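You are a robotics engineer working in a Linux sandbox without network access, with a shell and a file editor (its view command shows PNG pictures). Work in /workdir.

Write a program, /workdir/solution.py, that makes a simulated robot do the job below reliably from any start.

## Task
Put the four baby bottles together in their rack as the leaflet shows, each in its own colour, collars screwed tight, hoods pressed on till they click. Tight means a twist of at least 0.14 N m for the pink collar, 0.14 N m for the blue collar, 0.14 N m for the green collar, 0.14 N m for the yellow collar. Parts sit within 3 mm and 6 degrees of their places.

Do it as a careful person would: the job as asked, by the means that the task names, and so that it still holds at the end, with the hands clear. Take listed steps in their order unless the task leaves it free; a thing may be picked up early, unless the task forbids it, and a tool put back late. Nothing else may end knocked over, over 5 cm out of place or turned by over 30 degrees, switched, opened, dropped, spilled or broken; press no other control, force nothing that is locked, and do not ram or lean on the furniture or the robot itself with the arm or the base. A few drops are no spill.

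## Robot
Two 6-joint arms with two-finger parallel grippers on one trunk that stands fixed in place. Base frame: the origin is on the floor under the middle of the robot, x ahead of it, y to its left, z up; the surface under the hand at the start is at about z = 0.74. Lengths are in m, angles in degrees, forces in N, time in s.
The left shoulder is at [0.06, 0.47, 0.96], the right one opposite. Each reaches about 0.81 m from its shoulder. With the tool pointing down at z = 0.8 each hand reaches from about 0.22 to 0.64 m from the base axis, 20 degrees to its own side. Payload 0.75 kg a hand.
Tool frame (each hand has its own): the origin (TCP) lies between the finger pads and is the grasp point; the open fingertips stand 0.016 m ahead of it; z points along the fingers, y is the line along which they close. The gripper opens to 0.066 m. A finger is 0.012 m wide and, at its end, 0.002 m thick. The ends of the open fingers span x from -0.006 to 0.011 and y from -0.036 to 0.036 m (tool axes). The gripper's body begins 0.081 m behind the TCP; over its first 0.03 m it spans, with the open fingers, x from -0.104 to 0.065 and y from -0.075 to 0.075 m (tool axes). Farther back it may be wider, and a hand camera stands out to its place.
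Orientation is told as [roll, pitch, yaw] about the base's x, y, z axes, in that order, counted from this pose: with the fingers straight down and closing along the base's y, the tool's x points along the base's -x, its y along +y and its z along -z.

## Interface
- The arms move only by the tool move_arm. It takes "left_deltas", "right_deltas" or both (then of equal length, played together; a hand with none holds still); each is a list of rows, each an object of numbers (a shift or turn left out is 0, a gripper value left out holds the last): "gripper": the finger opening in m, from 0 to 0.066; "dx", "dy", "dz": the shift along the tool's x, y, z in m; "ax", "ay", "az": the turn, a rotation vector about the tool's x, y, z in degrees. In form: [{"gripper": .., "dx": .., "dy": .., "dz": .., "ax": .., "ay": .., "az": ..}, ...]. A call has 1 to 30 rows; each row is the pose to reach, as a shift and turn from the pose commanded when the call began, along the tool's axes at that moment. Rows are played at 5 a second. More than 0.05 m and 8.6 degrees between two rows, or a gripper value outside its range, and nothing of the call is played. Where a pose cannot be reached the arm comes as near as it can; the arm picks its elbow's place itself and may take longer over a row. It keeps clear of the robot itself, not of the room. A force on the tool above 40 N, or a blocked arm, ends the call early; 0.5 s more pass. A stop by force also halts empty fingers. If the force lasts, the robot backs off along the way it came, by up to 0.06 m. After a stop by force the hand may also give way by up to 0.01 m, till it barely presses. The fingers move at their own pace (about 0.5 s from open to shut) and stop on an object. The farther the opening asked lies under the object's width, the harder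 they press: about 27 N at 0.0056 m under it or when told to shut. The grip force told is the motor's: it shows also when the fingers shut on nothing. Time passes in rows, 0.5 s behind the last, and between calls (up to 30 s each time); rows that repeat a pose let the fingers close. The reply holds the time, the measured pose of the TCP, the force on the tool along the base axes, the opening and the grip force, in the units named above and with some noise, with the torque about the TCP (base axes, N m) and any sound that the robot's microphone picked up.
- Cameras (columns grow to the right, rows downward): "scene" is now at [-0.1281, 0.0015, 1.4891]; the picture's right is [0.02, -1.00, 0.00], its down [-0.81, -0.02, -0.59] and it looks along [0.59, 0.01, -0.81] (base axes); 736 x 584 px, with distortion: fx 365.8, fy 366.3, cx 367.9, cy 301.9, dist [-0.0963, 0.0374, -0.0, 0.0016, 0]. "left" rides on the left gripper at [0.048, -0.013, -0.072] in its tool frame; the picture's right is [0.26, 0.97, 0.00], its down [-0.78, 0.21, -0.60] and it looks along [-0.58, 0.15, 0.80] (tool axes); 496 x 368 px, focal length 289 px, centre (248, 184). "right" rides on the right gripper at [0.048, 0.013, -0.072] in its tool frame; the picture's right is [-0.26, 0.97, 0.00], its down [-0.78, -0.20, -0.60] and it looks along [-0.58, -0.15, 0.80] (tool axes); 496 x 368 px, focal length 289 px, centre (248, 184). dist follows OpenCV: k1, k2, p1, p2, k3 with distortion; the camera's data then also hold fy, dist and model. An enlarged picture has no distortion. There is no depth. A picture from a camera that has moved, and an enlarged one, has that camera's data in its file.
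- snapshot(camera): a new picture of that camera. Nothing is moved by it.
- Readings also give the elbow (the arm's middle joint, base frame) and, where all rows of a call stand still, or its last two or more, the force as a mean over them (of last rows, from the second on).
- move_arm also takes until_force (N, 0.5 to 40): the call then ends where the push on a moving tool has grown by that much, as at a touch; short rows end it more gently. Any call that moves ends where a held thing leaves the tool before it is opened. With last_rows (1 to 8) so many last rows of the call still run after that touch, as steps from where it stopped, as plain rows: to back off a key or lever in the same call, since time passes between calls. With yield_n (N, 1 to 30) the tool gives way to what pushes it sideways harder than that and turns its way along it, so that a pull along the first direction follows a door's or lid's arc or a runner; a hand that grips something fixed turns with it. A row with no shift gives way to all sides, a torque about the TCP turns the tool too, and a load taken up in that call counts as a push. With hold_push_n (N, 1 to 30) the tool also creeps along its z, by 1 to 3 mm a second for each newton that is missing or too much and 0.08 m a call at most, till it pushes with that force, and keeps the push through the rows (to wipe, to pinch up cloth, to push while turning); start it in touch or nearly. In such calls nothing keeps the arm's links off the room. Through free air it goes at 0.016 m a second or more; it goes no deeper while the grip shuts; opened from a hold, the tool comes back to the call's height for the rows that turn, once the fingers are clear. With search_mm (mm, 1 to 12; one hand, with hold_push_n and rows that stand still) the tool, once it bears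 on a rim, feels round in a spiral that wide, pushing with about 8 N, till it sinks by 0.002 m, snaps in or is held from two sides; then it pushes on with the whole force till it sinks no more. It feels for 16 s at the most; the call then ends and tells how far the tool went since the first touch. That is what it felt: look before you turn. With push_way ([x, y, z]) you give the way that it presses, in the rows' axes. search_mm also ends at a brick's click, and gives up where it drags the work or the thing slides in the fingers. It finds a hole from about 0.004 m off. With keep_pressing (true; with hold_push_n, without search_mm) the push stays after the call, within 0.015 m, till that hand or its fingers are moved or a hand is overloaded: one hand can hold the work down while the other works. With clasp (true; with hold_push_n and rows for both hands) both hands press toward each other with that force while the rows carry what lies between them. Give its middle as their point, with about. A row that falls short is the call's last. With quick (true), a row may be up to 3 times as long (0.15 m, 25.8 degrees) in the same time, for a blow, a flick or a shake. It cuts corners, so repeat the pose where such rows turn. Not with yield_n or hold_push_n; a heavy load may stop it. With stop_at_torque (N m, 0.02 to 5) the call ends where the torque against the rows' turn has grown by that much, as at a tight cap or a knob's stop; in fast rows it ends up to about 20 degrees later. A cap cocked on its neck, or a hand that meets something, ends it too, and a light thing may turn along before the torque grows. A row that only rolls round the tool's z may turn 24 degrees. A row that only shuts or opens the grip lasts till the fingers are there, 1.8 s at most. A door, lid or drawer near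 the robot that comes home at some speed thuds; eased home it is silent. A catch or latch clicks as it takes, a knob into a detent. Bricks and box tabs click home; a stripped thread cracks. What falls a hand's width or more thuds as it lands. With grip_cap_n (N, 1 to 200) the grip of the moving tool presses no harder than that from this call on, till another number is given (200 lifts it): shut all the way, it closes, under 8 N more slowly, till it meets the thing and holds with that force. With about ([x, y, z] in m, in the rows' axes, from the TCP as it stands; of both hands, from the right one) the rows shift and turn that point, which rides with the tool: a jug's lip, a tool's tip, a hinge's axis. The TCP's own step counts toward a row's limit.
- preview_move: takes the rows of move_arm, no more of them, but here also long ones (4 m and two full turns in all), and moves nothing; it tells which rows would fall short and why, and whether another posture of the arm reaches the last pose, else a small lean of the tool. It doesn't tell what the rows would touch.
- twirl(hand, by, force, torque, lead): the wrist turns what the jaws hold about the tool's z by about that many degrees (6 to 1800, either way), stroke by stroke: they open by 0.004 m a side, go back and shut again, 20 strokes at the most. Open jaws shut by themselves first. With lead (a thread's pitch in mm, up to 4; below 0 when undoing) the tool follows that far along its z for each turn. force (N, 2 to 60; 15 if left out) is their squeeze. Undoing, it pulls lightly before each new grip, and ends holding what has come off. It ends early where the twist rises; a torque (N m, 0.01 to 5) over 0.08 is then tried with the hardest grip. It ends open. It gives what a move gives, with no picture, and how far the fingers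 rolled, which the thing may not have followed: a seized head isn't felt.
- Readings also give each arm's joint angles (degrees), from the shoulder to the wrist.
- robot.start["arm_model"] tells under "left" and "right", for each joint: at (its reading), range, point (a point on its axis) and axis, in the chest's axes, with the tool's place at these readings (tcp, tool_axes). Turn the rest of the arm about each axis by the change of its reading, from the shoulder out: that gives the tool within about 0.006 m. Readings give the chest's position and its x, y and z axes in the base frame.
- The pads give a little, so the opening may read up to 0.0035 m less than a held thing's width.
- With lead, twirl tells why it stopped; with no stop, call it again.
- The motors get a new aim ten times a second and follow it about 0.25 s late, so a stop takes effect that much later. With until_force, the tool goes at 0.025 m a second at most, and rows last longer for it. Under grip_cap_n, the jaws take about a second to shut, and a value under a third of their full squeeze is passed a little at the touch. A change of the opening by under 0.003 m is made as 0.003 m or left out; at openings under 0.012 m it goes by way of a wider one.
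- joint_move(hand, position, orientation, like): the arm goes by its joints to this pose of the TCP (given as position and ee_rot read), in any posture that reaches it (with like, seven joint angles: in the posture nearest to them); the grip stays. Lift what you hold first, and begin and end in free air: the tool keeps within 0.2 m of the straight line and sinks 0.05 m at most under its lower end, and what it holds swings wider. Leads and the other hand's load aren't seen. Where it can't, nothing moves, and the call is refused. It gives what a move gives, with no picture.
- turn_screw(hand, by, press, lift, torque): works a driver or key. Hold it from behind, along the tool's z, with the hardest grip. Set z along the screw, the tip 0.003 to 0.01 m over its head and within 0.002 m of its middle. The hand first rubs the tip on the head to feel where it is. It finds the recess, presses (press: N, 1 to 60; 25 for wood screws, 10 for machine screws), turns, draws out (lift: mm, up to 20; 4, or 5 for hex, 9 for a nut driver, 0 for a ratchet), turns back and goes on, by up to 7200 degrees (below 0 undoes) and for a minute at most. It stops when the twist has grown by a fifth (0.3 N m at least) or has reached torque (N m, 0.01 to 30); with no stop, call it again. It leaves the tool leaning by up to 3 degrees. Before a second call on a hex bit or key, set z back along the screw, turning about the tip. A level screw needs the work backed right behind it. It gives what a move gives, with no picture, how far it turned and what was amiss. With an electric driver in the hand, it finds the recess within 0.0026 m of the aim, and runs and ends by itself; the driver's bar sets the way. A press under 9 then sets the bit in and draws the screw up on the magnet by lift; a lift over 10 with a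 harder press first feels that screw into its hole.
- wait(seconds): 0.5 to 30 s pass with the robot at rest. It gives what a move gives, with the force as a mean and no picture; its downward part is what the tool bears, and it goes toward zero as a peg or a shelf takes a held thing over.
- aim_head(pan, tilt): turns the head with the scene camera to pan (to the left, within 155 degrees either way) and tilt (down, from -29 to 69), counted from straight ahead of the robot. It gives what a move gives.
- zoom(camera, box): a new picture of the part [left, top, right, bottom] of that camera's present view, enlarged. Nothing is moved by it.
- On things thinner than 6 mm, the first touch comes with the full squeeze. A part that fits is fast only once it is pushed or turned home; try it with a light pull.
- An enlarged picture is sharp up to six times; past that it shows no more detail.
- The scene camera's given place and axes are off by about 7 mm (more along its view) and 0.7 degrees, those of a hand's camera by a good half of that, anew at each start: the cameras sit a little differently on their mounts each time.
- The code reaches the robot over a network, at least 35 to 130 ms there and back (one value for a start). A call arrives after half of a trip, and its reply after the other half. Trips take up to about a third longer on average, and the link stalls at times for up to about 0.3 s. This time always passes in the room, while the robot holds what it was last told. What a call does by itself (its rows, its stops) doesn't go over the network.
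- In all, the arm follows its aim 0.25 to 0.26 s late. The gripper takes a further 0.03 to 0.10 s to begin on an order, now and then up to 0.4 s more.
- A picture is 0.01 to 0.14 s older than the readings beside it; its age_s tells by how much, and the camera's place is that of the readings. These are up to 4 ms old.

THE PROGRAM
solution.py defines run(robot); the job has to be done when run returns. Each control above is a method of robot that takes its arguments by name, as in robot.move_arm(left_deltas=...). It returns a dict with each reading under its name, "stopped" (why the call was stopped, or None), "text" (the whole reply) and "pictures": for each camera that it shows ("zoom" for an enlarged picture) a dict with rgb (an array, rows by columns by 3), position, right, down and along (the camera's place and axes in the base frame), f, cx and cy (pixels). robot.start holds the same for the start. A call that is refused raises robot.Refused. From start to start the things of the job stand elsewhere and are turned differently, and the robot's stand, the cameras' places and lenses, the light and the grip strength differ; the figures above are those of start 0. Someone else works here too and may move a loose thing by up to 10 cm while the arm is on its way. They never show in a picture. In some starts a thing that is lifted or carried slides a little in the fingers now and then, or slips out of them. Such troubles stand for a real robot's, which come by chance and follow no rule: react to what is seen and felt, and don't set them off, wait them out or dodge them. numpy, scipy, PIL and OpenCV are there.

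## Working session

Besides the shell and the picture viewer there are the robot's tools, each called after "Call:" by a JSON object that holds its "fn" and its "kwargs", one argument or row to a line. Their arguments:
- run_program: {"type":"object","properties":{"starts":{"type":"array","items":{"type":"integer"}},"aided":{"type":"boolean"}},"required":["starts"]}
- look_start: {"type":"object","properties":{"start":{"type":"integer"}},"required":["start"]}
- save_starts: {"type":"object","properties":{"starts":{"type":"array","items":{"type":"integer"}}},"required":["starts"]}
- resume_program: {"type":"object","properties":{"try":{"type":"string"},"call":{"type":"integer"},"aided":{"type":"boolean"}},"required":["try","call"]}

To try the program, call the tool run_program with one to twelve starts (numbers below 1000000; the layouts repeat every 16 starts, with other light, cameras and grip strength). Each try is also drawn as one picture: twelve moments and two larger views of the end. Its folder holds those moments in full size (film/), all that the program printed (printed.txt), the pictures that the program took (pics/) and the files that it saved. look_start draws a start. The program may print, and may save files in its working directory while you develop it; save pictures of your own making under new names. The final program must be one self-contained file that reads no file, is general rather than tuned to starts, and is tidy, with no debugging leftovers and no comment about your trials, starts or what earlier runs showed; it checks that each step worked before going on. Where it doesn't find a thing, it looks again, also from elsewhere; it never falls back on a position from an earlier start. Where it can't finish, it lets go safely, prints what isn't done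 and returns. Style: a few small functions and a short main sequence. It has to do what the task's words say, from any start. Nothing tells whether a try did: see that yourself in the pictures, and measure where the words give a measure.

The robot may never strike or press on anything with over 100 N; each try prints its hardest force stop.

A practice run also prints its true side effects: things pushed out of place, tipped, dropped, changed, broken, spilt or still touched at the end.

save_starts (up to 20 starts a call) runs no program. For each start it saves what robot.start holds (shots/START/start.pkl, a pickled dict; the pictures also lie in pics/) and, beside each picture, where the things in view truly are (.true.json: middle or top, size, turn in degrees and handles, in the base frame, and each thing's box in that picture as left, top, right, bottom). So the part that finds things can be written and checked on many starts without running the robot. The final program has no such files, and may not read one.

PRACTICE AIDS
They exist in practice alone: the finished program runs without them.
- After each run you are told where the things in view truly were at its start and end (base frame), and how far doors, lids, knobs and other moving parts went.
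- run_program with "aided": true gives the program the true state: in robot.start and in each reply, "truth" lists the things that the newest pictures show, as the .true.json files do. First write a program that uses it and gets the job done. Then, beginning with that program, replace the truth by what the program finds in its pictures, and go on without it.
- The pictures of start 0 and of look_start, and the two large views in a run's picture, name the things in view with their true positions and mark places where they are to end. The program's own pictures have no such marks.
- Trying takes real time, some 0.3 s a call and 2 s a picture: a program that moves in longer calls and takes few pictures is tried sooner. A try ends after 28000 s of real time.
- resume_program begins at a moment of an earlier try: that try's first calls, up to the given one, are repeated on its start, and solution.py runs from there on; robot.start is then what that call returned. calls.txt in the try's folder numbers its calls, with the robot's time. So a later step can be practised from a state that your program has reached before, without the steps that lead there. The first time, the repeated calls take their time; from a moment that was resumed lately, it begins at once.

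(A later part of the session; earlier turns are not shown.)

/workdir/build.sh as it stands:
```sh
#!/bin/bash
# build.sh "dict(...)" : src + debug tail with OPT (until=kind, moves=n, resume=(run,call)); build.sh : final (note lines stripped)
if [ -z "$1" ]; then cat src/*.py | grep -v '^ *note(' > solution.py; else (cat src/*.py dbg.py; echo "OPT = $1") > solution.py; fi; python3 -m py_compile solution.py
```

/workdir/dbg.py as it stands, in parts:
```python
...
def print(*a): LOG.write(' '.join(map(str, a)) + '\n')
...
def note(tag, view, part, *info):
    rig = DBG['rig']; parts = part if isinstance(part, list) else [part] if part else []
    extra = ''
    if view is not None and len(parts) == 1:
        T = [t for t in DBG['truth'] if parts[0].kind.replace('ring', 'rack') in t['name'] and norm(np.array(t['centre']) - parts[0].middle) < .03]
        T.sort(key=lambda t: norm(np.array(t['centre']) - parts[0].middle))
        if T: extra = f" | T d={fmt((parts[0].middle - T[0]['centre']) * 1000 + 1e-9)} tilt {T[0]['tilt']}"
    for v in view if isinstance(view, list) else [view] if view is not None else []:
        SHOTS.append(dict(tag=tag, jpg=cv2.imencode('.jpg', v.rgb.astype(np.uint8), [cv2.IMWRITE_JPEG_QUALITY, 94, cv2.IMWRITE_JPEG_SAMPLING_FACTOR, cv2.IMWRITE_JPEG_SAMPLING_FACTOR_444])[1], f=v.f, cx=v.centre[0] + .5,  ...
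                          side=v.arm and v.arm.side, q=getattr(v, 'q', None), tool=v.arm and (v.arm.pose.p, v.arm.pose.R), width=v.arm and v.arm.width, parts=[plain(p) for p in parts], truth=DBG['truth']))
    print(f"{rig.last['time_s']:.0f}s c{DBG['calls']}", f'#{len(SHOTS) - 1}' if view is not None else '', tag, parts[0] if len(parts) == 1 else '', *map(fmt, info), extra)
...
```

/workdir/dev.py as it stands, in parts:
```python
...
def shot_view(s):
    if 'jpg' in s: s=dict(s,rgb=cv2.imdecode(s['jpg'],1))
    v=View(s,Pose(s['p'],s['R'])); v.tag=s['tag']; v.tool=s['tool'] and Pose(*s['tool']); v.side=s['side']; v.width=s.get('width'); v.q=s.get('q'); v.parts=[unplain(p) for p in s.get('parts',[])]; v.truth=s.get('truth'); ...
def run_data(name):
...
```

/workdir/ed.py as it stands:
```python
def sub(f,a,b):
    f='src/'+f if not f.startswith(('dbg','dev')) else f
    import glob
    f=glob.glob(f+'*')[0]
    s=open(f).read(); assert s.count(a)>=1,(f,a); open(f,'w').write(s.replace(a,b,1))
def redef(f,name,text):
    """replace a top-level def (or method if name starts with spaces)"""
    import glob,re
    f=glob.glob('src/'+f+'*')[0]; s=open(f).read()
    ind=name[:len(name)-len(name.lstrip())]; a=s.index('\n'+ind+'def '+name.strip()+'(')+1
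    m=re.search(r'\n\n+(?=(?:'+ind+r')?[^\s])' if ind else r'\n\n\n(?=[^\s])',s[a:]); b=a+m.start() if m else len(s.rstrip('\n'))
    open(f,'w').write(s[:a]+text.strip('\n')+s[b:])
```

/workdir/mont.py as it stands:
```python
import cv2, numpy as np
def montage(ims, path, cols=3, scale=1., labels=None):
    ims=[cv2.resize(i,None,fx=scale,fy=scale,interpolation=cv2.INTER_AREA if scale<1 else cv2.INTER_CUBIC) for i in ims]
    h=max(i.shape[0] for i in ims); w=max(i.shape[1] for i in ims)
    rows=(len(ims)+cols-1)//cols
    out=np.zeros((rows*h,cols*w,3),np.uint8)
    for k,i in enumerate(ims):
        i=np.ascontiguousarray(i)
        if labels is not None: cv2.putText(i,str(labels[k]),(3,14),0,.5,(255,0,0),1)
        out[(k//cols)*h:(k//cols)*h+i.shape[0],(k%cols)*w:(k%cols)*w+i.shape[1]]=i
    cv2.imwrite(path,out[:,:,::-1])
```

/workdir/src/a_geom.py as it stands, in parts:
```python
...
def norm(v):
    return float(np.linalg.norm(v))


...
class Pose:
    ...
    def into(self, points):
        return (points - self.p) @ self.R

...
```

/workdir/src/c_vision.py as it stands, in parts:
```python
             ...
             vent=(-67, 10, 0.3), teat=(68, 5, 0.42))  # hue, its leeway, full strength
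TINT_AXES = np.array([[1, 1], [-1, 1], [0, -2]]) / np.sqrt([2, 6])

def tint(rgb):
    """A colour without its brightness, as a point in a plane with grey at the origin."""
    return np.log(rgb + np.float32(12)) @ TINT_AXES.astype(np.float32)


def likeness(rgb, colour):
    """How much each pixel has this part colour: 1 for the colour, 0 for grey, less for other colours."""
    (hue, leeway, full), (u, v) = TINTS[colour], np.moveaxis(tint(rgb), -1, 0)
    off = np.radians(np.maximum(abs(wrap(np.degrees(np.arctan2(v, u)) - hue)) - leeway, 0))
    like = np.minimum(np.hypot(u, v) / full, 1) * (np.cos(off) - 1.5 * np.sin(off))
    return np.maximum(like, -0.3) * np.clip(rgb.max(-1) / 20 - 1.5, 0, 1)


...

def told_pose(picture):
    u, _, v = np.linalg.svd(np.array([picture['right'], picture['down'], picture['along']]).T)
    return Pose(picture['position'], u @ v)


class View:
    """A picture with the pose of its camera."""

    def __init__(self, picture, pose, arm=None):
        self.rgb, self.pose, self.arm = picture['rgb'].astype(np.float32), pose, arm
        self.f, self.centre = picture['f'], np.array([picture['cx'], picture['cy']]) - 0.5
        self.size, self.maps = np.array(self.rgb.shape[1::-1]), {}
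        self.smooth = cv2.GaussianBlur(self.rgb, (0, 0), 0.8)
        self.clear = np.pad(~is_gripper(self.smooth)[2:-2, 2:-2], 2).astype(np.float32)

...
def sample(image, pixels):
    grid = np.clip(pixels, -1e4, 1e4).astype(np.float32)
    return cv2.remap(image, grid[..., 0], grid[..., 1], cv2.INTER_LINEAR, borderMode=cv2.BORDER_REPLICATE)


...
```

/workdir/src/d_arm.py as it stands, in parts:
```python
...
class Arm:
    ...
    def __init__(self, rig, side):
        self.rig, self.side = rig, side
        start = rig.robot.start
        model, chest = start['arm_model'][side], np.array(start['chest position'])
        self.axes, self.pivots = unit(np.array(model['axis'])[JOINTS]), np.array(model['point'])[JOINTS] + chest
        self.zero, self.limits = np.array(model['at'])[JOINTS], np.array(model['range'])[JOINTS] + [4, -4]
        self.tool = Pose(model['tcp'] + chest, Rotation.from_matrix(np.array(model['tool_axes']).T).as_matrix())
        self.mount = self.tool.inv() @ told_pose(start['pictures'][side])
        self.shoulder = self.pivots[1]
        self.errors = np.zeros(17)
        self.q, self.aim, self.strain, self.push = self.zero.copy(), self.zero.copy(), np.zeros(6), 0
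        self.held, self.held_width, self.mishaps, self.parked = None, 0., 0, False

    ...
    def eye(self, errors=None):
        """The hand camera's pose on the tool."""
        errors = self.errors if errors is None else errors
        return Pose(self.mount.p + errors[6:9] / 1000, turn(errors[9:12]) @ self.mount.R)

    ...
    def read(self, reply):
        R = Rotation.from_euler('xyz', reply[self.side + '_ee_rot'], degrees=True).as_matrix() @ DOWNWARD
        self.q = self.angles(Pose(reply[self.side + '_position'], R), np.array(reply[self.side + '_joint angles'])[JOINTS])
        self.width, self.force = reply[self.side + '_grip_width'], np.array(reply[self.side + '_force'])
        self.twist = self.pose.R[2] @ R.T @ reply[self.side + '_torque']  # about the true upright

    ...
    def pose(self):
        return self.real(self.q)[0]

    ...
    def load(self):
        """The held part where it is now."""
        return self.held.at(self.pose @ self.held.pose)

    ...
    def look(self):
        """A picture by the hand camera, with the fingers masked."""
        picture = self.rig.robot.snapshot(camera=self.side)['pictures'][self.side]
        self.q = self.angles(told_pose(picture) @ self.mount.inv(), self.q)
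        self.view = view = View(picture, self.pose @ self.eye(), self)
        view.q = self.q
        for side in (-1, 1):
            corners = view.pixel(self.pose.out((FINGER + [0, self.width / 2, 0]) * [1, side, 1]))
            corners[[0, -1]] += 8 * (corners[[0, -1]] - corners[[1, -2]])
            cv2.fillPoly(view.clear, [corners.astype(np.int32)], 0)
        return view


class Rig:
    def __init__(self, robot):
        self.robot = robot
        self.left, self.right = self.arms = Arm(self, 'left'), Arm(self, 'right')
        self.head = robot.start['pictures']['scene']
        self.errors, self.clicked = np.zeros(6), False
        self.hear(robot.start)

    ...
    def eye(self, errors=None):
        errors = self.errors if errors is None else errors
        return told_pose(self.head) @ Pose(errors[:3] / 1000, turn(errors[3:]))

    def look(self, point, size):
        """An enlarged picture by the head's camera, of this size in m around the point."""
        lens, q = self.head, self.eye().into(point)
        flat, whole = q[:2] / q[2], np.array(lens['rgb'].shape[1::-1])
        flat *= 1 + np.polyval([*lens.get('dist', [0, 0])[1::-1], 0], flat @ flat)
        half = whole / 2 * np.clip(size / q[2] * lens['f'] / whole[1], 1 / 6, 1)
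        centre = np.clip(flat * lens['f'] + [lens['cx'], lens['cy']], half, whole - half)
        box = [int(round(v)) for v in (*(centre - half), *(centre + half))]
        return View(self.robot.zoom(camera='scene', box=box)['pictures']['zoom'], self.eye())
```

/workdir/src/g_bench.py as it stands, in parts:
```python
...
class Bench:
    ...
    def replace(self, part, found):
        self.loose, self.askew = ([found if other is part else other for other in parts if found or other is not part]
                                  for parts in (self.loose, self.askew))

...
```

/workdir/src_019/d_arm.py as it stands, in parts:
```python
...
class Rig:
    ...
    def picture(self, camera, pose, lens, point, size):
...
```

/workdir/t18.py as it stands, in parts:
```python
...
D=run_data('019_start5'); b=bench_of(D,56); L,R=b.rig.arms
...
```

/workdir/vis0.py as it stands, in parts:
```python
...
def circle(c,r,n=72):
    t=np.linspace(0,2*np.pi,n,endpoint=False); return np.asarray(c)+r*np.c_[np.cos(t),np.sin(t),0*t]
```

View /workdir/v/a.png

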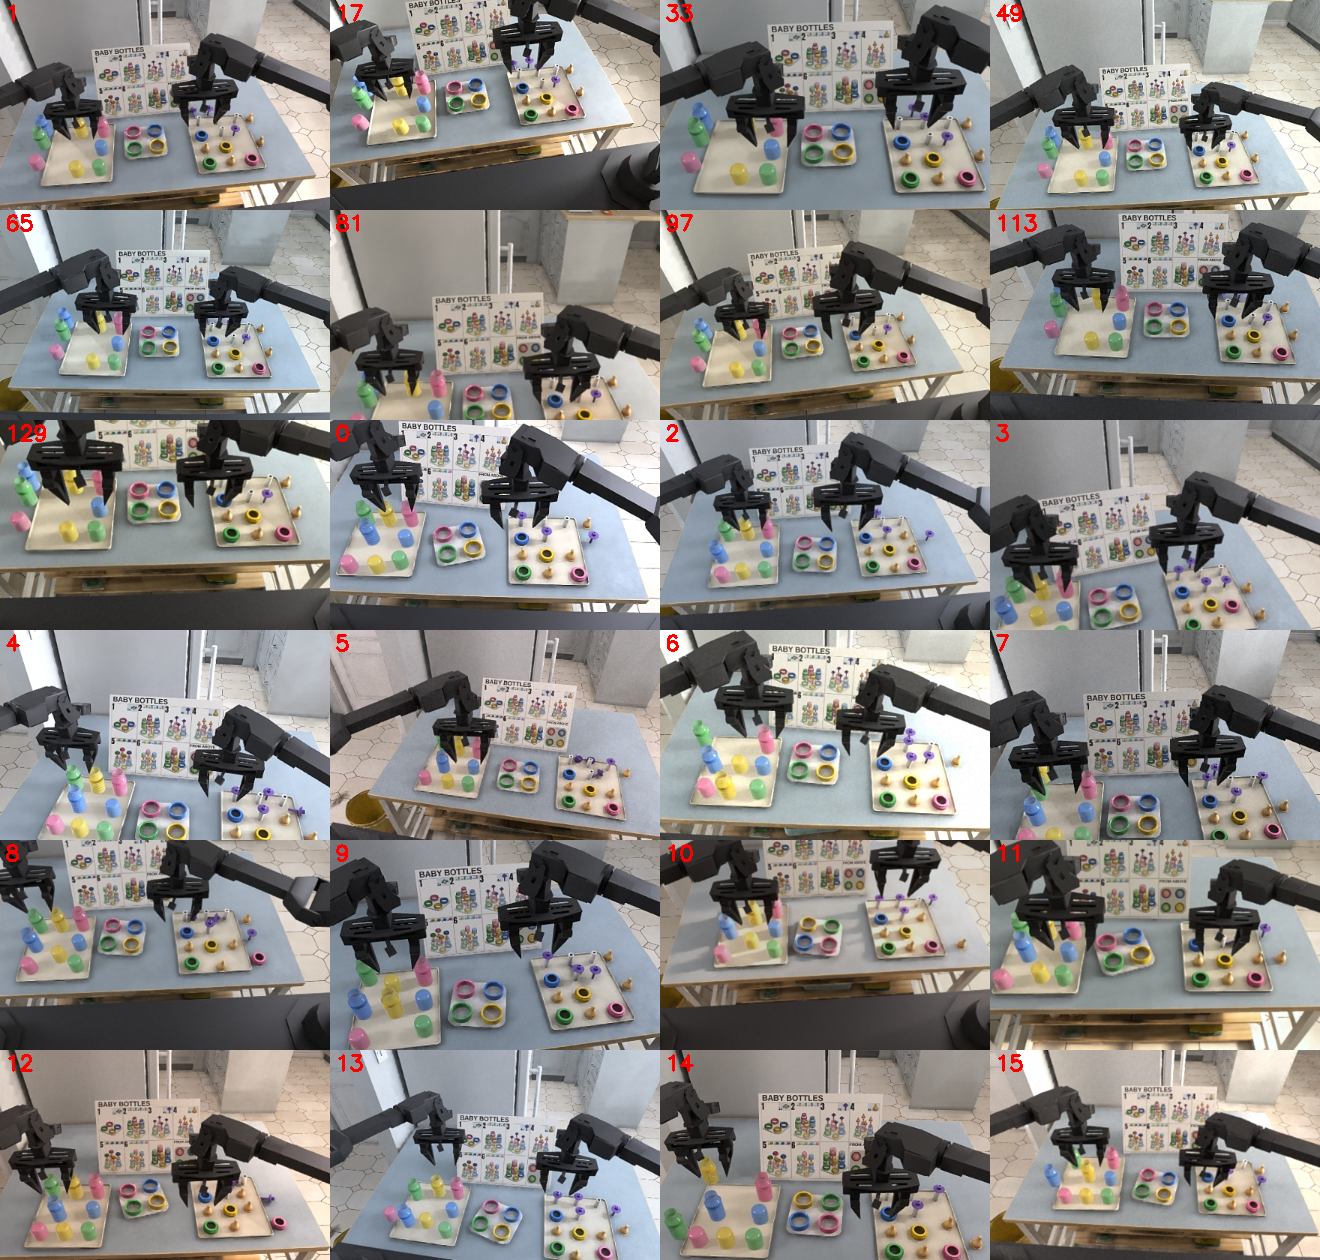

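```bash
cd /workdir && cat > t38.py <<'EOF'
from dev import *
import json
def proj(pic,P):
    q=told_pose(pic).into(np.array(P)); fl=q[:,:2]/q[:,2:]
    if 'dist' in pic: r2=(fl**2).sum(1,keepdims=True); fl=fl*(1+pic['dist'][0]*r2+pic['dist'][1]*r2**2)
    return fl*pic['f']+[pic['cx'],pic['cy']]
for s in [1,17,33,49,65,81,97,113,129,0,2,3,4,5,6,7,8,9,10,11,12,13,14,15]:
    S=pickle.load(open(f'shots/{s}/start.pkl','rb')); out=f'{s:3d}'
    for cam in ('scene','left','right'):
        pic=S['pictures'][cam]; rgb=cv2.GaussianBlur(pic['rgb'].astype(np.float32),(0,0),1.5)
        P=[(x,y,.74) for x in np.arange(.38,.66,.004) for y in np.arange(-.55,.5,.004)]
        px=proj(pic,P); ok=(told_pose(pic).into(np.array(P))[:,2]>.05)&(px>0).all(1)&(px<np.array(rgb.shape[1::-1])-1).all(1)
        c=sample(rgb,px[ok][None])[0]; c=c[(c.max(1)>80)]; t=tint(c)
        H,_,_=np.histogram2d(*t.T,bins=100,range=[[-.5,.5]]*2); H=cv2.GaussianBlur(H,(0,0),1.2); modes=[]
        for k in range(2):
            i,j=np.unravel_index(H.argmax(),H.shape); m=np.array([i,j])/100-.495; modes.append(m); cv2.circle(H,(int(j),int(i)),9,0,-1)
        modes.sort(key=lambda m:m[1]); tab=np.median(c[np.linalg.norm(t-modes[0],axis=1)<.03],0); tr=np.median(c[np.linalg.norm(t-modes[1],axis=1)<.03],0)
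        out+=f' | tab {modes[0][0]:+.2f} {modes[0][1]:+.2f} blue {likeness(tab,"blue"):+.2f} tray {modes[1][0]:+.2f} {modes[1][1]:+.2f} teat {likeness(tr,"teat"):+.2f} v{tr.max():.0f}'
    print(out)
EOF
python3 t38.py
```

```text
  1 | tab -0.03 -0.07 blue +0.23 tray +0.05 +0.08 teat +0.23 v185 | tab -0.03 -0.07 blue +0.24 tray +0.04 +0.08 teat +0.23 v152 | tab -0.04 -0.08 blue +0.29 tray +0.03 +0.07 teat +0.17 v149
 17 | tab -0.03 -0.04 blue +0.18 tray +0.04 +0.10 teat +0.26 v195 | tab -0.01 -0.02 blue +0.04 tray +0.07 +0.15 teat +0.37 v177 | tab -0.03 -0.04 blue +0.16 tray +0.04 +0.09 teat +0.25 v186
 33 | tab -0.05 -0.08 blue +0.28 tray +0.03 +0.08 teat +0.19 v176 | tab -0.04 -0.07 blue +0.24 tray +0.04 +0.09 teat +0.22 v211 | tab -0.07 -0.09 blue +0.34 tray +0.02 +0.06 teat +0.13 v203
 49 | tab -0.05 -0.07 blue +0.24 tray +0.02 +0.08 teat +0.17 v209 | tab -0.03 -0.04 blue +0.16 tray +0.04 +0.11 teat +0.28 v220 | tab -0.03 -0.03 blue +0.10 tray +0.04 +0.10 teat +0.27 v180
 65 | tab -0.09 -0.11 blue +0.44 tray -0.01 +0.04 teat +0.01 v189 | tab -0.03 -0.03 blue +0.11 tray +0.05 +0.12 teat +0.32 v171 | tab -0.05 -0.07 blue +0.27 tray +0.03 +0.07 teat +0.19 v174
 81 | tab -0.02 -0.02 blue +0.05 tray +0.06 +0.14 teat +0.36 v183 | tab -0.02 +0.01 blue -0.04 tray +0.07 +0.17 teat +0.41 v179 | tab -0.04 -0.03 blue +0.11 tray +0.05 +0.12 teat +0.32 v162
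 97 | tab -0.03 -0.01 blue -0.00 tray +0.05 +0.15 teat +0.36 v190 | tab -0.03 +0.02 blue -0.12 tray +0.06 +0.17 teat +0.41 v174 | tab -0.03 -0.02 blue +0.05 tray +0.05 +0.12 teat +0.32 v170
113 | tab -0.05 -0.09 blue +0.31 tray +0.02 +0.07 teat +0.16 v179 | tab -0.07 -0.09 blue +0.35 tray +0.01 +0.06 teat +0.10 v157 | tab -0.08 -0.10 blue +0.39 tray -0.01 +0.04 teat +0.04 v175
129 | tab -0.03 -0.02 blue -0.01 tray +0.05 +0.14 teat +0.35 v196 | tab -0.03 -0.04 blue +0.16 tray +0.05 +0.10 teat +0.29 v199 | tab -0.04 -0.04 blue +0.16 tray +0.04 +0.09 teat +0.24 v176
  0 | tab -0.05 -0.10 blue +0.36 tray +0.03 +0.05 teat +0.12 v220 | tab -0.02 -0.05 blue +0.15 tray +0.06 +0.09 teat +0.25 v206 | tab -0.04 -0.09 blue +0.29 tray +0.03 +0.06 teat +0.15 v206
  2 | tab -0.07 -0.10 blue +0.37 tray +0.02 +0.05 teat +0.12 v187 | tab -0.04 -0.07 blue +0.26 tray +0.03 +0.08 teat +0.21 v190 | tab -0.07 -0.08 blue +0.29 tray +0.01 +0.07 teat +0.10 v183
  3 | tab -0.04 -0.08 blue +0.26 tray +0.04 +0.07 teat +0.20 v181 | tab -0.03 -0.04 blue +0.18 tray +0.04 +0.10 teat +0.27 v188 | tab -0.09 -0.11 blue +0.44 tray -0.01 +0.03 teat +0.02 v171
  4 | tab -0.05 -0.10 blue +0.36 tray +0.02 +0.05 teat +0.11 v203 | tab +0.02 -0.03 blue -0.03 tray +0.08 +0.12 teat +0.28 v203 | tab -0.03 -0.07 blue +0.20 tray +0.06 +0.08 teat +0.19 v190
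  5 | tab -0.02 -0.05 blue +0.17 tray +0.06 +0.09 teat +0.25 v199 | tab -0.04 -0.09 blue +0.30 tray +0.03 +0.07 teat +0.17 v188 | tab -0.03 -0.05 blue +0.18 tray +0.10 +0.22 teat +0.60 v119
  6 | tab -0.04 -0.03 blue +0.10 tray +0.03 +0.11 teat +0.26 v234 | tab -0.03 -0.03 blue +0.05 tray +0.04 +0.12 teat +0.32 v202 | tab -0.04 -0.03 blue +0.08 tray +0.04 +0.11 teat +0.28 v205
  7 | tab -0.04 -0.08 blue +0.27 tray +0.04 +0.07 teat +0.20 v163 | tab -0.03 -0.08 blue +0.26 tray +0.04 +0.07 teat +0.21 v189 | tab -0.05 -0.08 blue +0.28 tray +0.03 +0.07 teat +0.17 v169
  8 | tab -0.04 -0.08 blue +0.29 tray +0.04 +0.08 teat +0.21 v183 | tab -0.03 -0.03 blue +0.09 tray +0.06 +0.14 teat +0.35 v157 | tab -0.04 -0.07 blue +0.25 tray +0.04 +0.08 teat +0.21 v167
  9 | tab -0.05 -0.10 blue +0.37 tray +0.03 +0.05 teat +0.12 v172 | tab -0.04 -0.09 blue +0.34 tray +0.04 +0.07 teat +0.17 v168 | tab -0.03 -0.08 blue +0.24 tray +0.05 +0.07 teat +0.17 v182
 10 | tab +0.01 +0.02 blue -0.09 tray +0.07 +0.15 teat +0.38 v187 | tab +0.03 +0.05 blue -0.21 tray +0.07 +0.18 teat +0.46 v224 | tab +0.04 +0.06 blue -0.27 tray +0.08 +0.17 teat +0.44 v224
 11 | tab -0.03 -0.02 blue +0.04 tray +0.05 +0.14 teat +0.34 v180 | tab -0.02 -0.01 blue +0.02 tray +0.07 +0.15 teat +0.39 v182 | tab -0.01 -0.01 blue +0.05 tray +0.07 +0.15 teat +0.37 v191
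 12 | tab +0.02 +0.02 blue -0.08 tray +0.08 +0.17 teat +0.42 v192 | tab -0.03 -0.05 blue +0.19 tray +0.04 +0.09 teat +0.25 v191 | tab +0.02 -0.01 blue -0.05 tray +0.08 +0.15 teat +0.36 v204
 13 | tab -0.07 -0.11 blue +0.42 tray +0.01 +0.03 teat +0.05 v193 | tab -0.07 -0.12 blue +0.42 tray +0.01 +0.03 teat +0.06 v194 | tab -0.03 -0.09 blue +0.27 tray +0.04 +0.06 teat +0.13 v196
 14 | tab -0.02 -0.03 blue +0.09 tray +0.07 +0.12 teat +0.34 v184 | tab -0.04 -0.04 blue +0.12 tray +0.03 +0.10 teat +0.25 v202 | tab -0.03 -0.03 blue +0.06 tray +0.05 +0.12 teat +0.31 v181
 15 | tab -0.02 -0.02 blue +0.06 tray +0.07 +0.15 teat +0.38 v204 | tab -0.01 -0.01 blue +0.05 tray +0.07 +0.15 teat +0.38 v192 | tab -0.02 -0.03 blue +0.14 tray +0.06 +0.10 teat +0.28 v181
```

```bash
cd /workdir && cat t8.py; ls -la runs/006_*/data.pkl runs/016_*/data.pkl | awk '{print $5,$9}'; cat > /tmp/p.py <<'EOF'
import re
s=open('/workdir/t38.py').read()
s=s.replace("rgb=cv2.GaussianBlur(pic['rgb'].astype(np.float32),(0,0),1.5)","rgb=cv2.GaussianBlur(pic['rgb']*white_balance(pic),(0,0),1.5)")
s=s.replace("def proj",'''def white_balance(picture):
    rgb = cv2.blur(picture['rgb'].astype(np.float32), (5, 5))
    logs = np.log(rgb[(rgb.min(-1) > 90) & (rgb.max(-1) < 250) & (np.linalg.norm(tint(rgb), axis=-1) < 0.25)])
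    return np.exp(np.array([0.012, 0.012, -0.024]) - np.percentile(logs.T - logs.mean(1), [8, 92], axis=1).mean(0)).astype(np.float32)
def proj''',1)
open('/workdir/t39.py','w').write(s)
EOF
python3 /tmp/p.py; python3 t39.py
```

```text
from dev import *
import time
ims=[]
for d in sorted(glob.glob('runs/006_*')+glob.glob('runs/016_*')):
    if len(sys.argv)>1 and d.split('start')[1] not in sys.argv[1].split(','): continue
    D=pickle.load(open(d+'/data.pkl','rb')); T=D[0][1]
    V=[View(p,told_pose(p)) for p,_ in D[1:]]; t=time.process_time(); rg=find_parts(V[1:2],ALL_PARTS[:4],[],(.25,.75)); near=min(rg,key=lambda r:r.pose.p[0]); e=table_edge(V[1],[near.pose.p[0]-.06,np.mean([r.pose.p[1] for r in rg])+.0]); span=(e,e+.42); F=rg+find_parts(V,ALL_PARTS[4:],rg,span); H=[h for v in V[2:] for h in find_holders(v,span)]; t=time.process_time()-t
    errs=[];bad=[]
    for x in T:
        n=x['name'].split(); kind={'tube':'vent'}.get(n[-1],n[-1]); col=n[0] if n[0] in COLOURS else kind
        if kind=='rack': continue
        c=[p for p in F if (p.kind,p.colour)==(kind,col)]
        p=min(c,key=lambda p:norm(p.middle[:2]-x['centre'][:2])) if c else None
        if not p or norm(p.middle[:2]-x['centre'][:2])>.04 or abs(p.pose.lean-x['tilt'])>20: bad.append((x['name'],x['centre'],x['tilt'],p and round(p.pose.lean)))
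    print(d[5:],len(F),len(H),np.round([e,min(p.middle[0] for p in F)-e,max(p.middle[0] for p in F)-e],3).tolist(),f'{t:.1f}s','low',[(str(p),round(float(p.score),2),round(p.pose.lean)) for p in F if p.score<.8 or p.pose.lean],'BAD',bad)
    ims+=[draw(V[2],F+H,1.6,gap=.004)[60:700,0:800]]
if len(sys.argv)>1: montage(ims,'v/a.png',3,.7)
5155052 runs/006_start1/data.pkl
5155052 runs/006_start10/data.pkl
5155052 runs/006_start11/data.pkl
5155052 runs/006_start4/data.pkl
5155052 runs/006_start5/data.pkl
5155052 runs/006_start6/data.pkl
5155052 runs/006_start8/data.pkl
5155052 runs/006_start9/data.pkl
5148401 runs/016_start16/data.pkl
5148401 runs/016_start18/data.pkl
5148401 runs/016_start23/data.pkl
5148401 runs/016_start28/data.pkl
5148401 runs/016_start29/data.pkl
5148401 runs/016_start30/data.pkl
  1 | tab -0.04 -0.05 blue +0.19 tray +0.04 +0.10 teat +0.26 v185 | tab -0.03 -0.04 blue +0.19 tray +0.04 +0.10 teat +0.28 v153 | tab -0.04 -0.05 blue +0.20 tray +0.04 +0.09 teat +0.24 v151
 17 | tab -0.04 -0.05 blue +0.20 tray +0.03 +0.09 teat +0.23 v193 | tab -0.03 -0.05 blue +0.20 tray +0.04 +0.09 teat +0.25 v172 | tab -0.04 -0.04 blue +0.18 tray +0.03 +0.09 teat +0.23 v184
 33 | tab -0.04 -0.04 blue +0.17 tray +0.04 +0.10 teat +0.27 v180 | tab -0.03 -0.04 blue +0.19 tray +0.04 +0.10 teat +0.27 v214 | tab -0.04 -0.04 blue +0.16 tray +0.04 +0.10 teat +0.25 v210
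 49 | tab -0.04 -0.05 blue +0.21 tray +0.03 +0.09 teat +0.23 v212 | tab -0.03 -0.04 blue +0.20 tray +0.04 +0.10 teat +0.26 v219 | tab -0.03 -0.04 blue +0.15 tray +0.04 +0.09 teat +0.25 v179
 65 | tab -0.04 -0.05 blue +0.19 tray +0.03 +0.09 teat +0.24 v198 | tab -0.03 -0.04 blue +0.18 tray +0.04 +0.10 teat +0.28 v169 | tab -0.04 -0.04 blue +0.17 tray +0.04 +0.10 teat +0.26 v177
 81 | tab -0.04 -0.05 blue +0.20 tray +0.04 +0.10 teat +0.27 v180 | tab -0.03 -0.04 blue +0.19 tray +0.04 +0.10 teat +0.27 v172 | tab -0.04 -0.05 blue +0.20 tray +0.05 +0.11 teat +0.29 v161
 97 | tab -0.04 -0.04 blue +0.17 tray +0.04 +0.10 teat +0.26 v186 | tab -0.03 -0.04 blue +0.17 tray +0.04 +0.10 teat +0.26 v168 | tab -0.04 -0.04 blue +0.17 tray +0.04 +0.09 teat +0.25 v166
113 | tab -0.04 -0.04 blue +0.16 tray +0.04 +0.10 teat +0.27 v184 | tab -0.03 -0.04 blue +0.18 tray +0.04 +0.10 teat +0.27 v164 | tab -0.04 -0.04 blue +0.15 tray +0.04 +0.09 teat +0.25 v184
129 | tab -0.04 -0.04 blue +0.16 tray +0.04 +0.10 teat +0.27 v191 | tab -0.03 -0.04 blue +0.19 tray +0.04 +0.10 teat +0.27 v197 | tab -0.03 -0.03 blue +0.14 tray +0.04 +0.09 teat +0.25 v177
  0 | tab -0.04 -0.04 blue +0.15 tray +0.03 +0.10 teat +0.25 v227 | tab -0.03 -0.04 blue +0.19 tray +0.04 +0.10 teat +0.26 v203 | tab -0.03 -0.04 blue +0.14 tray +0.04 +0.09 teat +0.26 v212
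  2 | tab -0.04 -0.04 blue +0.17 tray +0.04 +0.10 teat +0.26 v194 | tab -0.03 -0.04 blue +0.19 tray +0.04 +0.10 teat +0.26 v193 | tab -0.03 -0.04 blue +0.16 tray +0.04 +0.09 teat +0.24 v190
  3 | tab -0.04 -0.04 blue +0.18 tray +0.04 +0.10 teat +0.27 v183 | tab -0.03 -0.04 blue +0.17 tray +0.04 +0.10 teat +0.27 v188 | tab -0.04 -0.04 blue +0.17 tray +0.04 +0.09 teat +0.25 v181
  4 | tab -0.04 -0.04 blue +0.17 tray +0.04 +0.10 teat +0.26 v211 | tab -0.03 -0.04 blue +0.15 tray +0.04 +0.10 teat +0.26 v195 | tab -0.04 -0.04 blue +0.17 tray +0.04 +0.09 teat +0.25 v189
  5 | tab -0.04 -0.04 blue +0.16 tray +0.04 +0.10 teat +0.26 v197 | tab -0.04 -0.05 blue +0.21 tray +0.04 +0.09 teat +0.25 v192 | tab -0.04 -0.04 blue +0.18 tray +0.09 +0.22 teat +0.58 v118
  6 | tab -0.04 -0.04 blue +0.14 tray +0.03 +0.10 teat +0.25 v235 | tab -0.03 -0.04 blue +0.18 tray +0.04 +0.10 teat +0.26 v199 | tab -0.04 -0.04 blue +0.16 tray +0.04 +0.09 teat +0.24 v203
  7 | tab -0.04 -0.04 blue +0.16 tray +0.04 +0.10 teat +0.26 v166 | tab -0.03 -0.04 blue +0.20 tray +0.04 +0.10 teat +0.27 v192 | tab -0.04 -0.04 blue +0.16 tray +0.04 +0.09 teat +0.25 v173
  8 | tab -0.04 -0.05 blue +0.20 tray +0.04 +0.10 teat +0.27 v186 | tab -0.03 -0.04 blue +0.18 tray +0.04 +0.10 teat +0.28 v154 | tab -0.03 -0.04 blue +0.19 tray +0.04 +0.09 teat +0.25 v170
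  9 | tab -0.04 -0.04 blue +0.17 tray +0.04 +0.10 teat +0.26 v179 | tab -0.04 -0.05 blue +0.20 tray +0.04 +0.10 teat +0.27 v174 | tab -0.04 -0.04 blue +0.17 tray +0.04 +0.09 teat +0.25 v182
 10 | tab -0.03 -0.03 blue +0.06 tray +0.03 +0.10 teat +0.26 v179 | tab -0.02 -0.02 blue +0.06 tray +0.04 +0.10 teat +0.28 v210 | tab -0.03 -0.02 blue +0.03 tray +0.04 +0.10 teat +0.26 v203
 11 | tab -0.04 -0.04 blue +0.18 tray +0.04 +0.10 teat +0.26 v176 | tab -0.04 -0.05 blue +0.21 tray +0.03 +0.09 teat +0.25 v175 | tab -0.03 -0.04 blue +0.20 tray +0.04 +0.10 teat +0.26 v185
 12 | tab -0.04 -0.04 blue +0.16 tray +0.04 +0.10 teat +0.26 v179 | tab -0.03 -0.04 blue +0.19 tray +0.04 +0.10 teat +0.26 v191 | tab -0.03 -0.04 blue +0.17 tray +0.04 +0.09 teat +0.24 v193
 13 | tab -0.04 -0.04 blue +0.16 tray +0.03 +0.09 teat +0.24 v203 | tab -0.04 -0.04 blue +0.15 tray +0.03 +0.10 teat +0.25 v204 | tab -0.04 -0.04 blue +0.16 tray +0.04 +0.09 teat +0.24 v198
 14 | tab -0.04 -0.04 blue +0.17 tray +0.04 +0.10 teat +0.27 v179 | tab -0.03 -0.03 blue +0.14 tray +0.04 +0.10 teat +0.27 v204 | tab -0.03 -0.04 blue +0.15 tray +0.04 +0.09 teat +0.25 v178
 15 | tab -0.04 -0.05 blue +0.20 tray +0.04 +0.10 teat +0.26 v196 | tab -0.03 -0.04 blue +0.19 tray +0.04 +0.10 teat +0.27 v185 | tab -0.03 -0.04 blue +0.18 tray +0.04 +0.10 teat +0.26 v177
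```

```bash
cd /workdir && cat > /tmp/e.py <<'EOF'
import sys; sys.path.insert(0,'/workdir')
from ed import *
sub('c', "def told_pose(picture):", '''def white_balance(picture):
    """The gains that take a camera's colour cast off the pale things in its picture."""
    rgb = cv2.blur(picture['rgb'].astype(np.float32), (5, 5))
    logs = np.log(rgb[(rgb.min(-1) > 70) & (rgb.max(-1) < 250) & (np.linalg.norm(tint(rgb), axis=-1) < 0.25)])
    cast = np.percentile(logs.T - logs.mean(1), [8, 92], axis=1).mean(0) if len(logs) > 5000 else PALE
    return np.exp(PALE - cast)


def told_pose(picture):''')
sub('c', "TINT_AXES = ", "PALE = np.array([0.012, 0.012, -0.024])  # pale things are a little warm on the whole\nTINT_AXES = ")
sub('c', "def __init__(self, picture, pose, arm=None):\n        self.rgb, self.pose, self.arm = picture['rgb'].astype(np.float32), pose, arm",
 "def __init__(self, picture, pose, gains, arm=None):\n        self.rgb, self.pose, self.arm = (picture['rgb'] * gains).astype(np.float32), pose, arm")
sub('d', "View(picture, self.pose @ self.eye(), self)", "View(picture, self.pose @ self.eye(), self.gains, self)")
sub('d', "        self.shoulder = self.pivots[1]\n", "        self.shoulder, self.gains = self.pivots[1], white_balance(start['pictures'][side])\n")
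sub('d', "        self.errors, self.clicked = np.zeros(6), False\n", "        self.errors, self.gains, self.clicked = np.zeros(6), white_balance(self.head), False\n")
sub('d', "['pictures']['zoom'], self.eye())", "['pictures']['zoom'], self.eye(), self.gains)")
sub('dbg', "v.rgb.astype(np.uint8)", "v.rgb.clip(0, 255).astype(np.uint8)")
sub('dev', "View(s,Pose(s['p'],s['R']))", "View(s,Pose(s['p'],s['R']),1.)")
EOF
python3 /tmp/e.py; grep -n "astype(np.uint8)" src/*.py | cut -c1-200
```

```text
src/e_survey.py:20:    mask = (view.like(colour) > 0.55).astype(np.uint8)
src/e_survey.py:91:    _, _, boxes, middles = cv2.connectedComponentsWithStats((grey < 0.55 * rim).astype(np.uint8))
src/g_bench.py:132:    lens, grey, found = views[0].seen_from(arm.eye()), np.sort([view.rgb.max(2) for view in views], 0)[-2].astype(np.uint8), []
```

```bash
cd /workdir && python3 - <<'EOF'
from ed import *
sub('c', "(picture['rgb'] * gains).astype(np.float32)", "np.minimum(picture['rgb'] * gains, 255).astype(np.float32)")
s=open('t8.py').read()
s=s.replace("View(p,told_pose(p))","View(p,told_pose(p),white_balance(D[0][0]))").replace("[(str(p),round(float(p.score),2),round(p.pose.lean)) for p in F if p.score<.8 or p.pose.lean]","[(str(p),round(p.pose.lean)) for p in F if p.pose.lean]").replace("V[1:2]","V[1:2]")
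open('t8.py','w').write(s)
EOF
python3 t8.py 2>&1 | cut -c1-260; ./build.sh "dict()"
```

```text
006_start1 24 3 [0.321, 0.088, 0.356] 2.3s low [] BAD [('vent tube', [0.692, -0.234, 0.752], 70, 0)]
006_start10 24 1 [0.3, 0.089, 0.305] 2.0s low [] BAD []
006_start11 24 2 [0.345, 0.087, 0.298] 2.0s low [('vent', 70)] BAD []
006_start4 24 2 [0.276, 0.078, 0.326] 1.9s low [('vent', 70)] BAD []
006_start5 24 3 [0.362, 0.077, 0.329] 2.2s low [('vent', 70), ('vent', 70)] BAD [('vent tube', [0.71, -0.283, 0.756], 70, 70)]
006_start6 24 2 [0.279, 0.086, 0.358] 1.8s low [('vent', 70)] BAD [('vent tube', [0.567, -0.275, 0.782], 0, 0)]
006_start8 24 3 [0.281, 0.081, 0.332] 2.4s low [('vent', 70)] BAD [('vent tube', [0.574, -0.249, 0.756], 70, 0)]
006_start9 23 2 [0.267, 0.078, 0.321] 1.7s low [] BAD [('vent tube', [0.538, -0.385, 0.756], 70, 0)]
016_start16 24 2 [0.268, 0.083, 0.359] 1.7s low [] BAD []
016_start18 24 2 [0.277, 0.083, 0.344] 1.9s low [] BAD []
016_start23 24 2 [0.282, 0.088, 0.388] 4.1s low [] BAD []
016_start28 24 2 [0.379, 0.078, 0.319] 2.0s low [('vent', 70), ('vent', 70)] BAD [('green feeding bottle', [0.638, 0.39, 0.793], 0, 0)]
016_start29 24 1 [0.266, 0.022, 0.25] 1.9s low [] BAD []
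016_start30 24 0 [0.305, 0.073, 0.34] 4.1s low [('yellow bottle', 180)] BAD [('yellow feeding bottle', [0.691, 0.433, 0.789], 0, 180)]
```

```bash
cd /workdir && sed 's/white_balance(D\[0\]\[0\])/1./' t8.py > /tmp/t8b.py && PYTHONPATH=/workdir python3 /tmp/t8b.py 2>&1 | cut -c1-260; python3 t8.py 6,28,30 >/dev/null
```

```text
Traceback (most recent call last):
  File "/tmp/t8b.py", line 1, in <module>
    from dev import *
  File "/workdir/dev.py", line 3, in <module>
    exec('\n'.join(open(f).read() for f in sorted(glob.glob('/workdir/src/*.py'))), globals())
    ~~~~^^^^^^^^^^^^^^^^^^^^^^^^^^^^^^^^^^^^^^^^^^^^^^^^^^^^^^^^^^^^^^^^^^^^^^^^^^^^^^^^^^^^^^
  File "<string>", line 6, in <module>
ModuleNotFoundError: No module named 'cv2'
```

View /workdir/v/a.png

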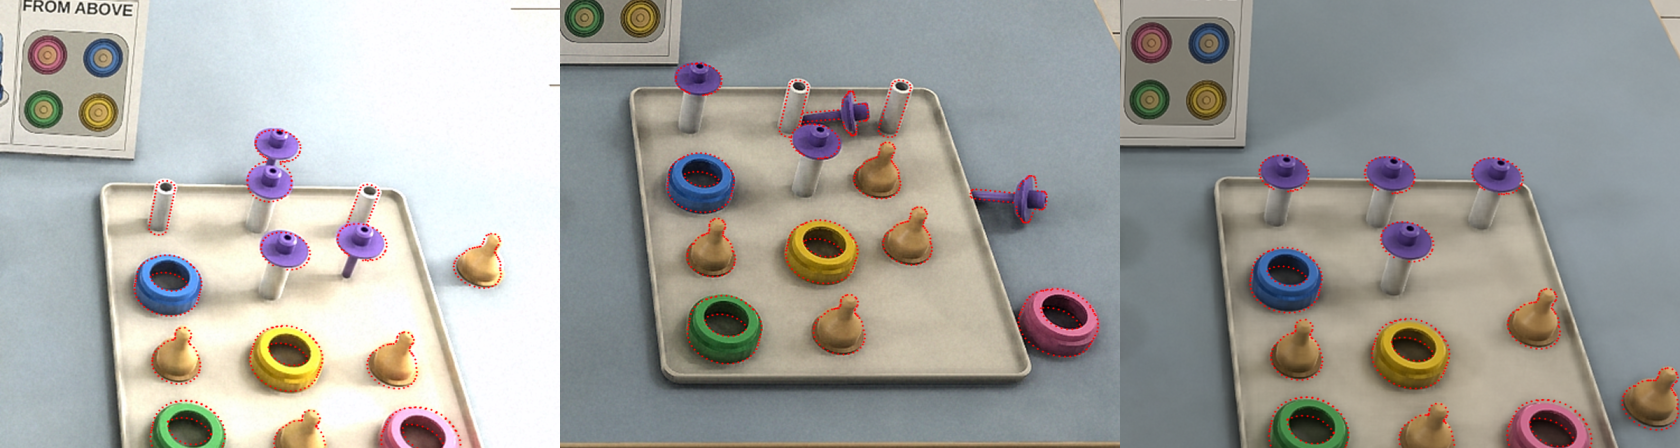

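```bash
cd /workdir && cat t8.py && wc -l src/* solution.py && nproc
```

```text
from dev import *
import time
ims=[]
for d in sorted(glob.glob('runs/006_*')+glob.glob('runs/016_*')):
    if len(sys.argv)>1 and d.split('start')[1] not in sys.argv[1].split(','): continue
    D=pickle.load(open(d+'/data.pkl','rb')); T=D[0][1]
    V=[View(p,told_pose(p),white_balance(D[0][0])) for p,_ in D[1:]]; t=time.process_time(); rg=find_parts(V[1:2],ALL_PARTS[:4],[],(.25,.75)); near=min(rg,key=lambda r:r.pose.p[0]); e=table_edge(V[1],[near.pose.p[0]-.06,np.mean([r.pose.p[1] for r in rg])+.0]); span=(e,e+.42); F=rg+find_parts(V,ALL_PARTS[4:],rg,span); H=[h for v in V[2:] for h in find_holders(v,span)]; t=time.process_time()-t
    errs=[];bad=[]
    for x in T:
        n=x['name'].split(); kind={'tube':'vent'}.get(n[-1],n[-1]); col=n[0] if n[0] in COLOURS else kind
        if kind=='rack': continue
        c=[p for p in F if (p.kind,p.colour)==(kind,col)]
        p=min(c,key=lambda p:norm(p.middle[:2]-x['centre'][:2])) if c else None
        if not p or norm(p.middle[:2]-x['centre'][:2])>.04 or abs(p.pose.lean-x['tilt'])>20: bad.append((x['name'],x['centre'],x['tilt'],p and round(p.pose.lean)))
    print(d[5:],len(F),len(H),np.round([e,min(p.middle[0] for p in F)-e,max(p.middle[0] for p in F)-e],3).tolist(),f'{t:.1f}s','low',[(str(p),round(p.pose.lean)) for p in F if p.pose.lean],'BAD',bad)
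    ims+=[draw(V[2],F+H,1.6,gap=.004)[60:700,0:800]]
if len(sys.argv)>1: montage(ims,'v/a.png',3,.7)
   139 src/a_geom.py
    13 src/b_shapes.py
   229 src/c_vision.py
   244 src/d_arm.py
    99 src/e_survey.py
   108 src/f_plan.py
   207 src/g_bench.py
   341 src/h_handle.py
   186 src/i_work.py
    96 src/z_main.py
  1743 solution.py
  3405 total
2
```

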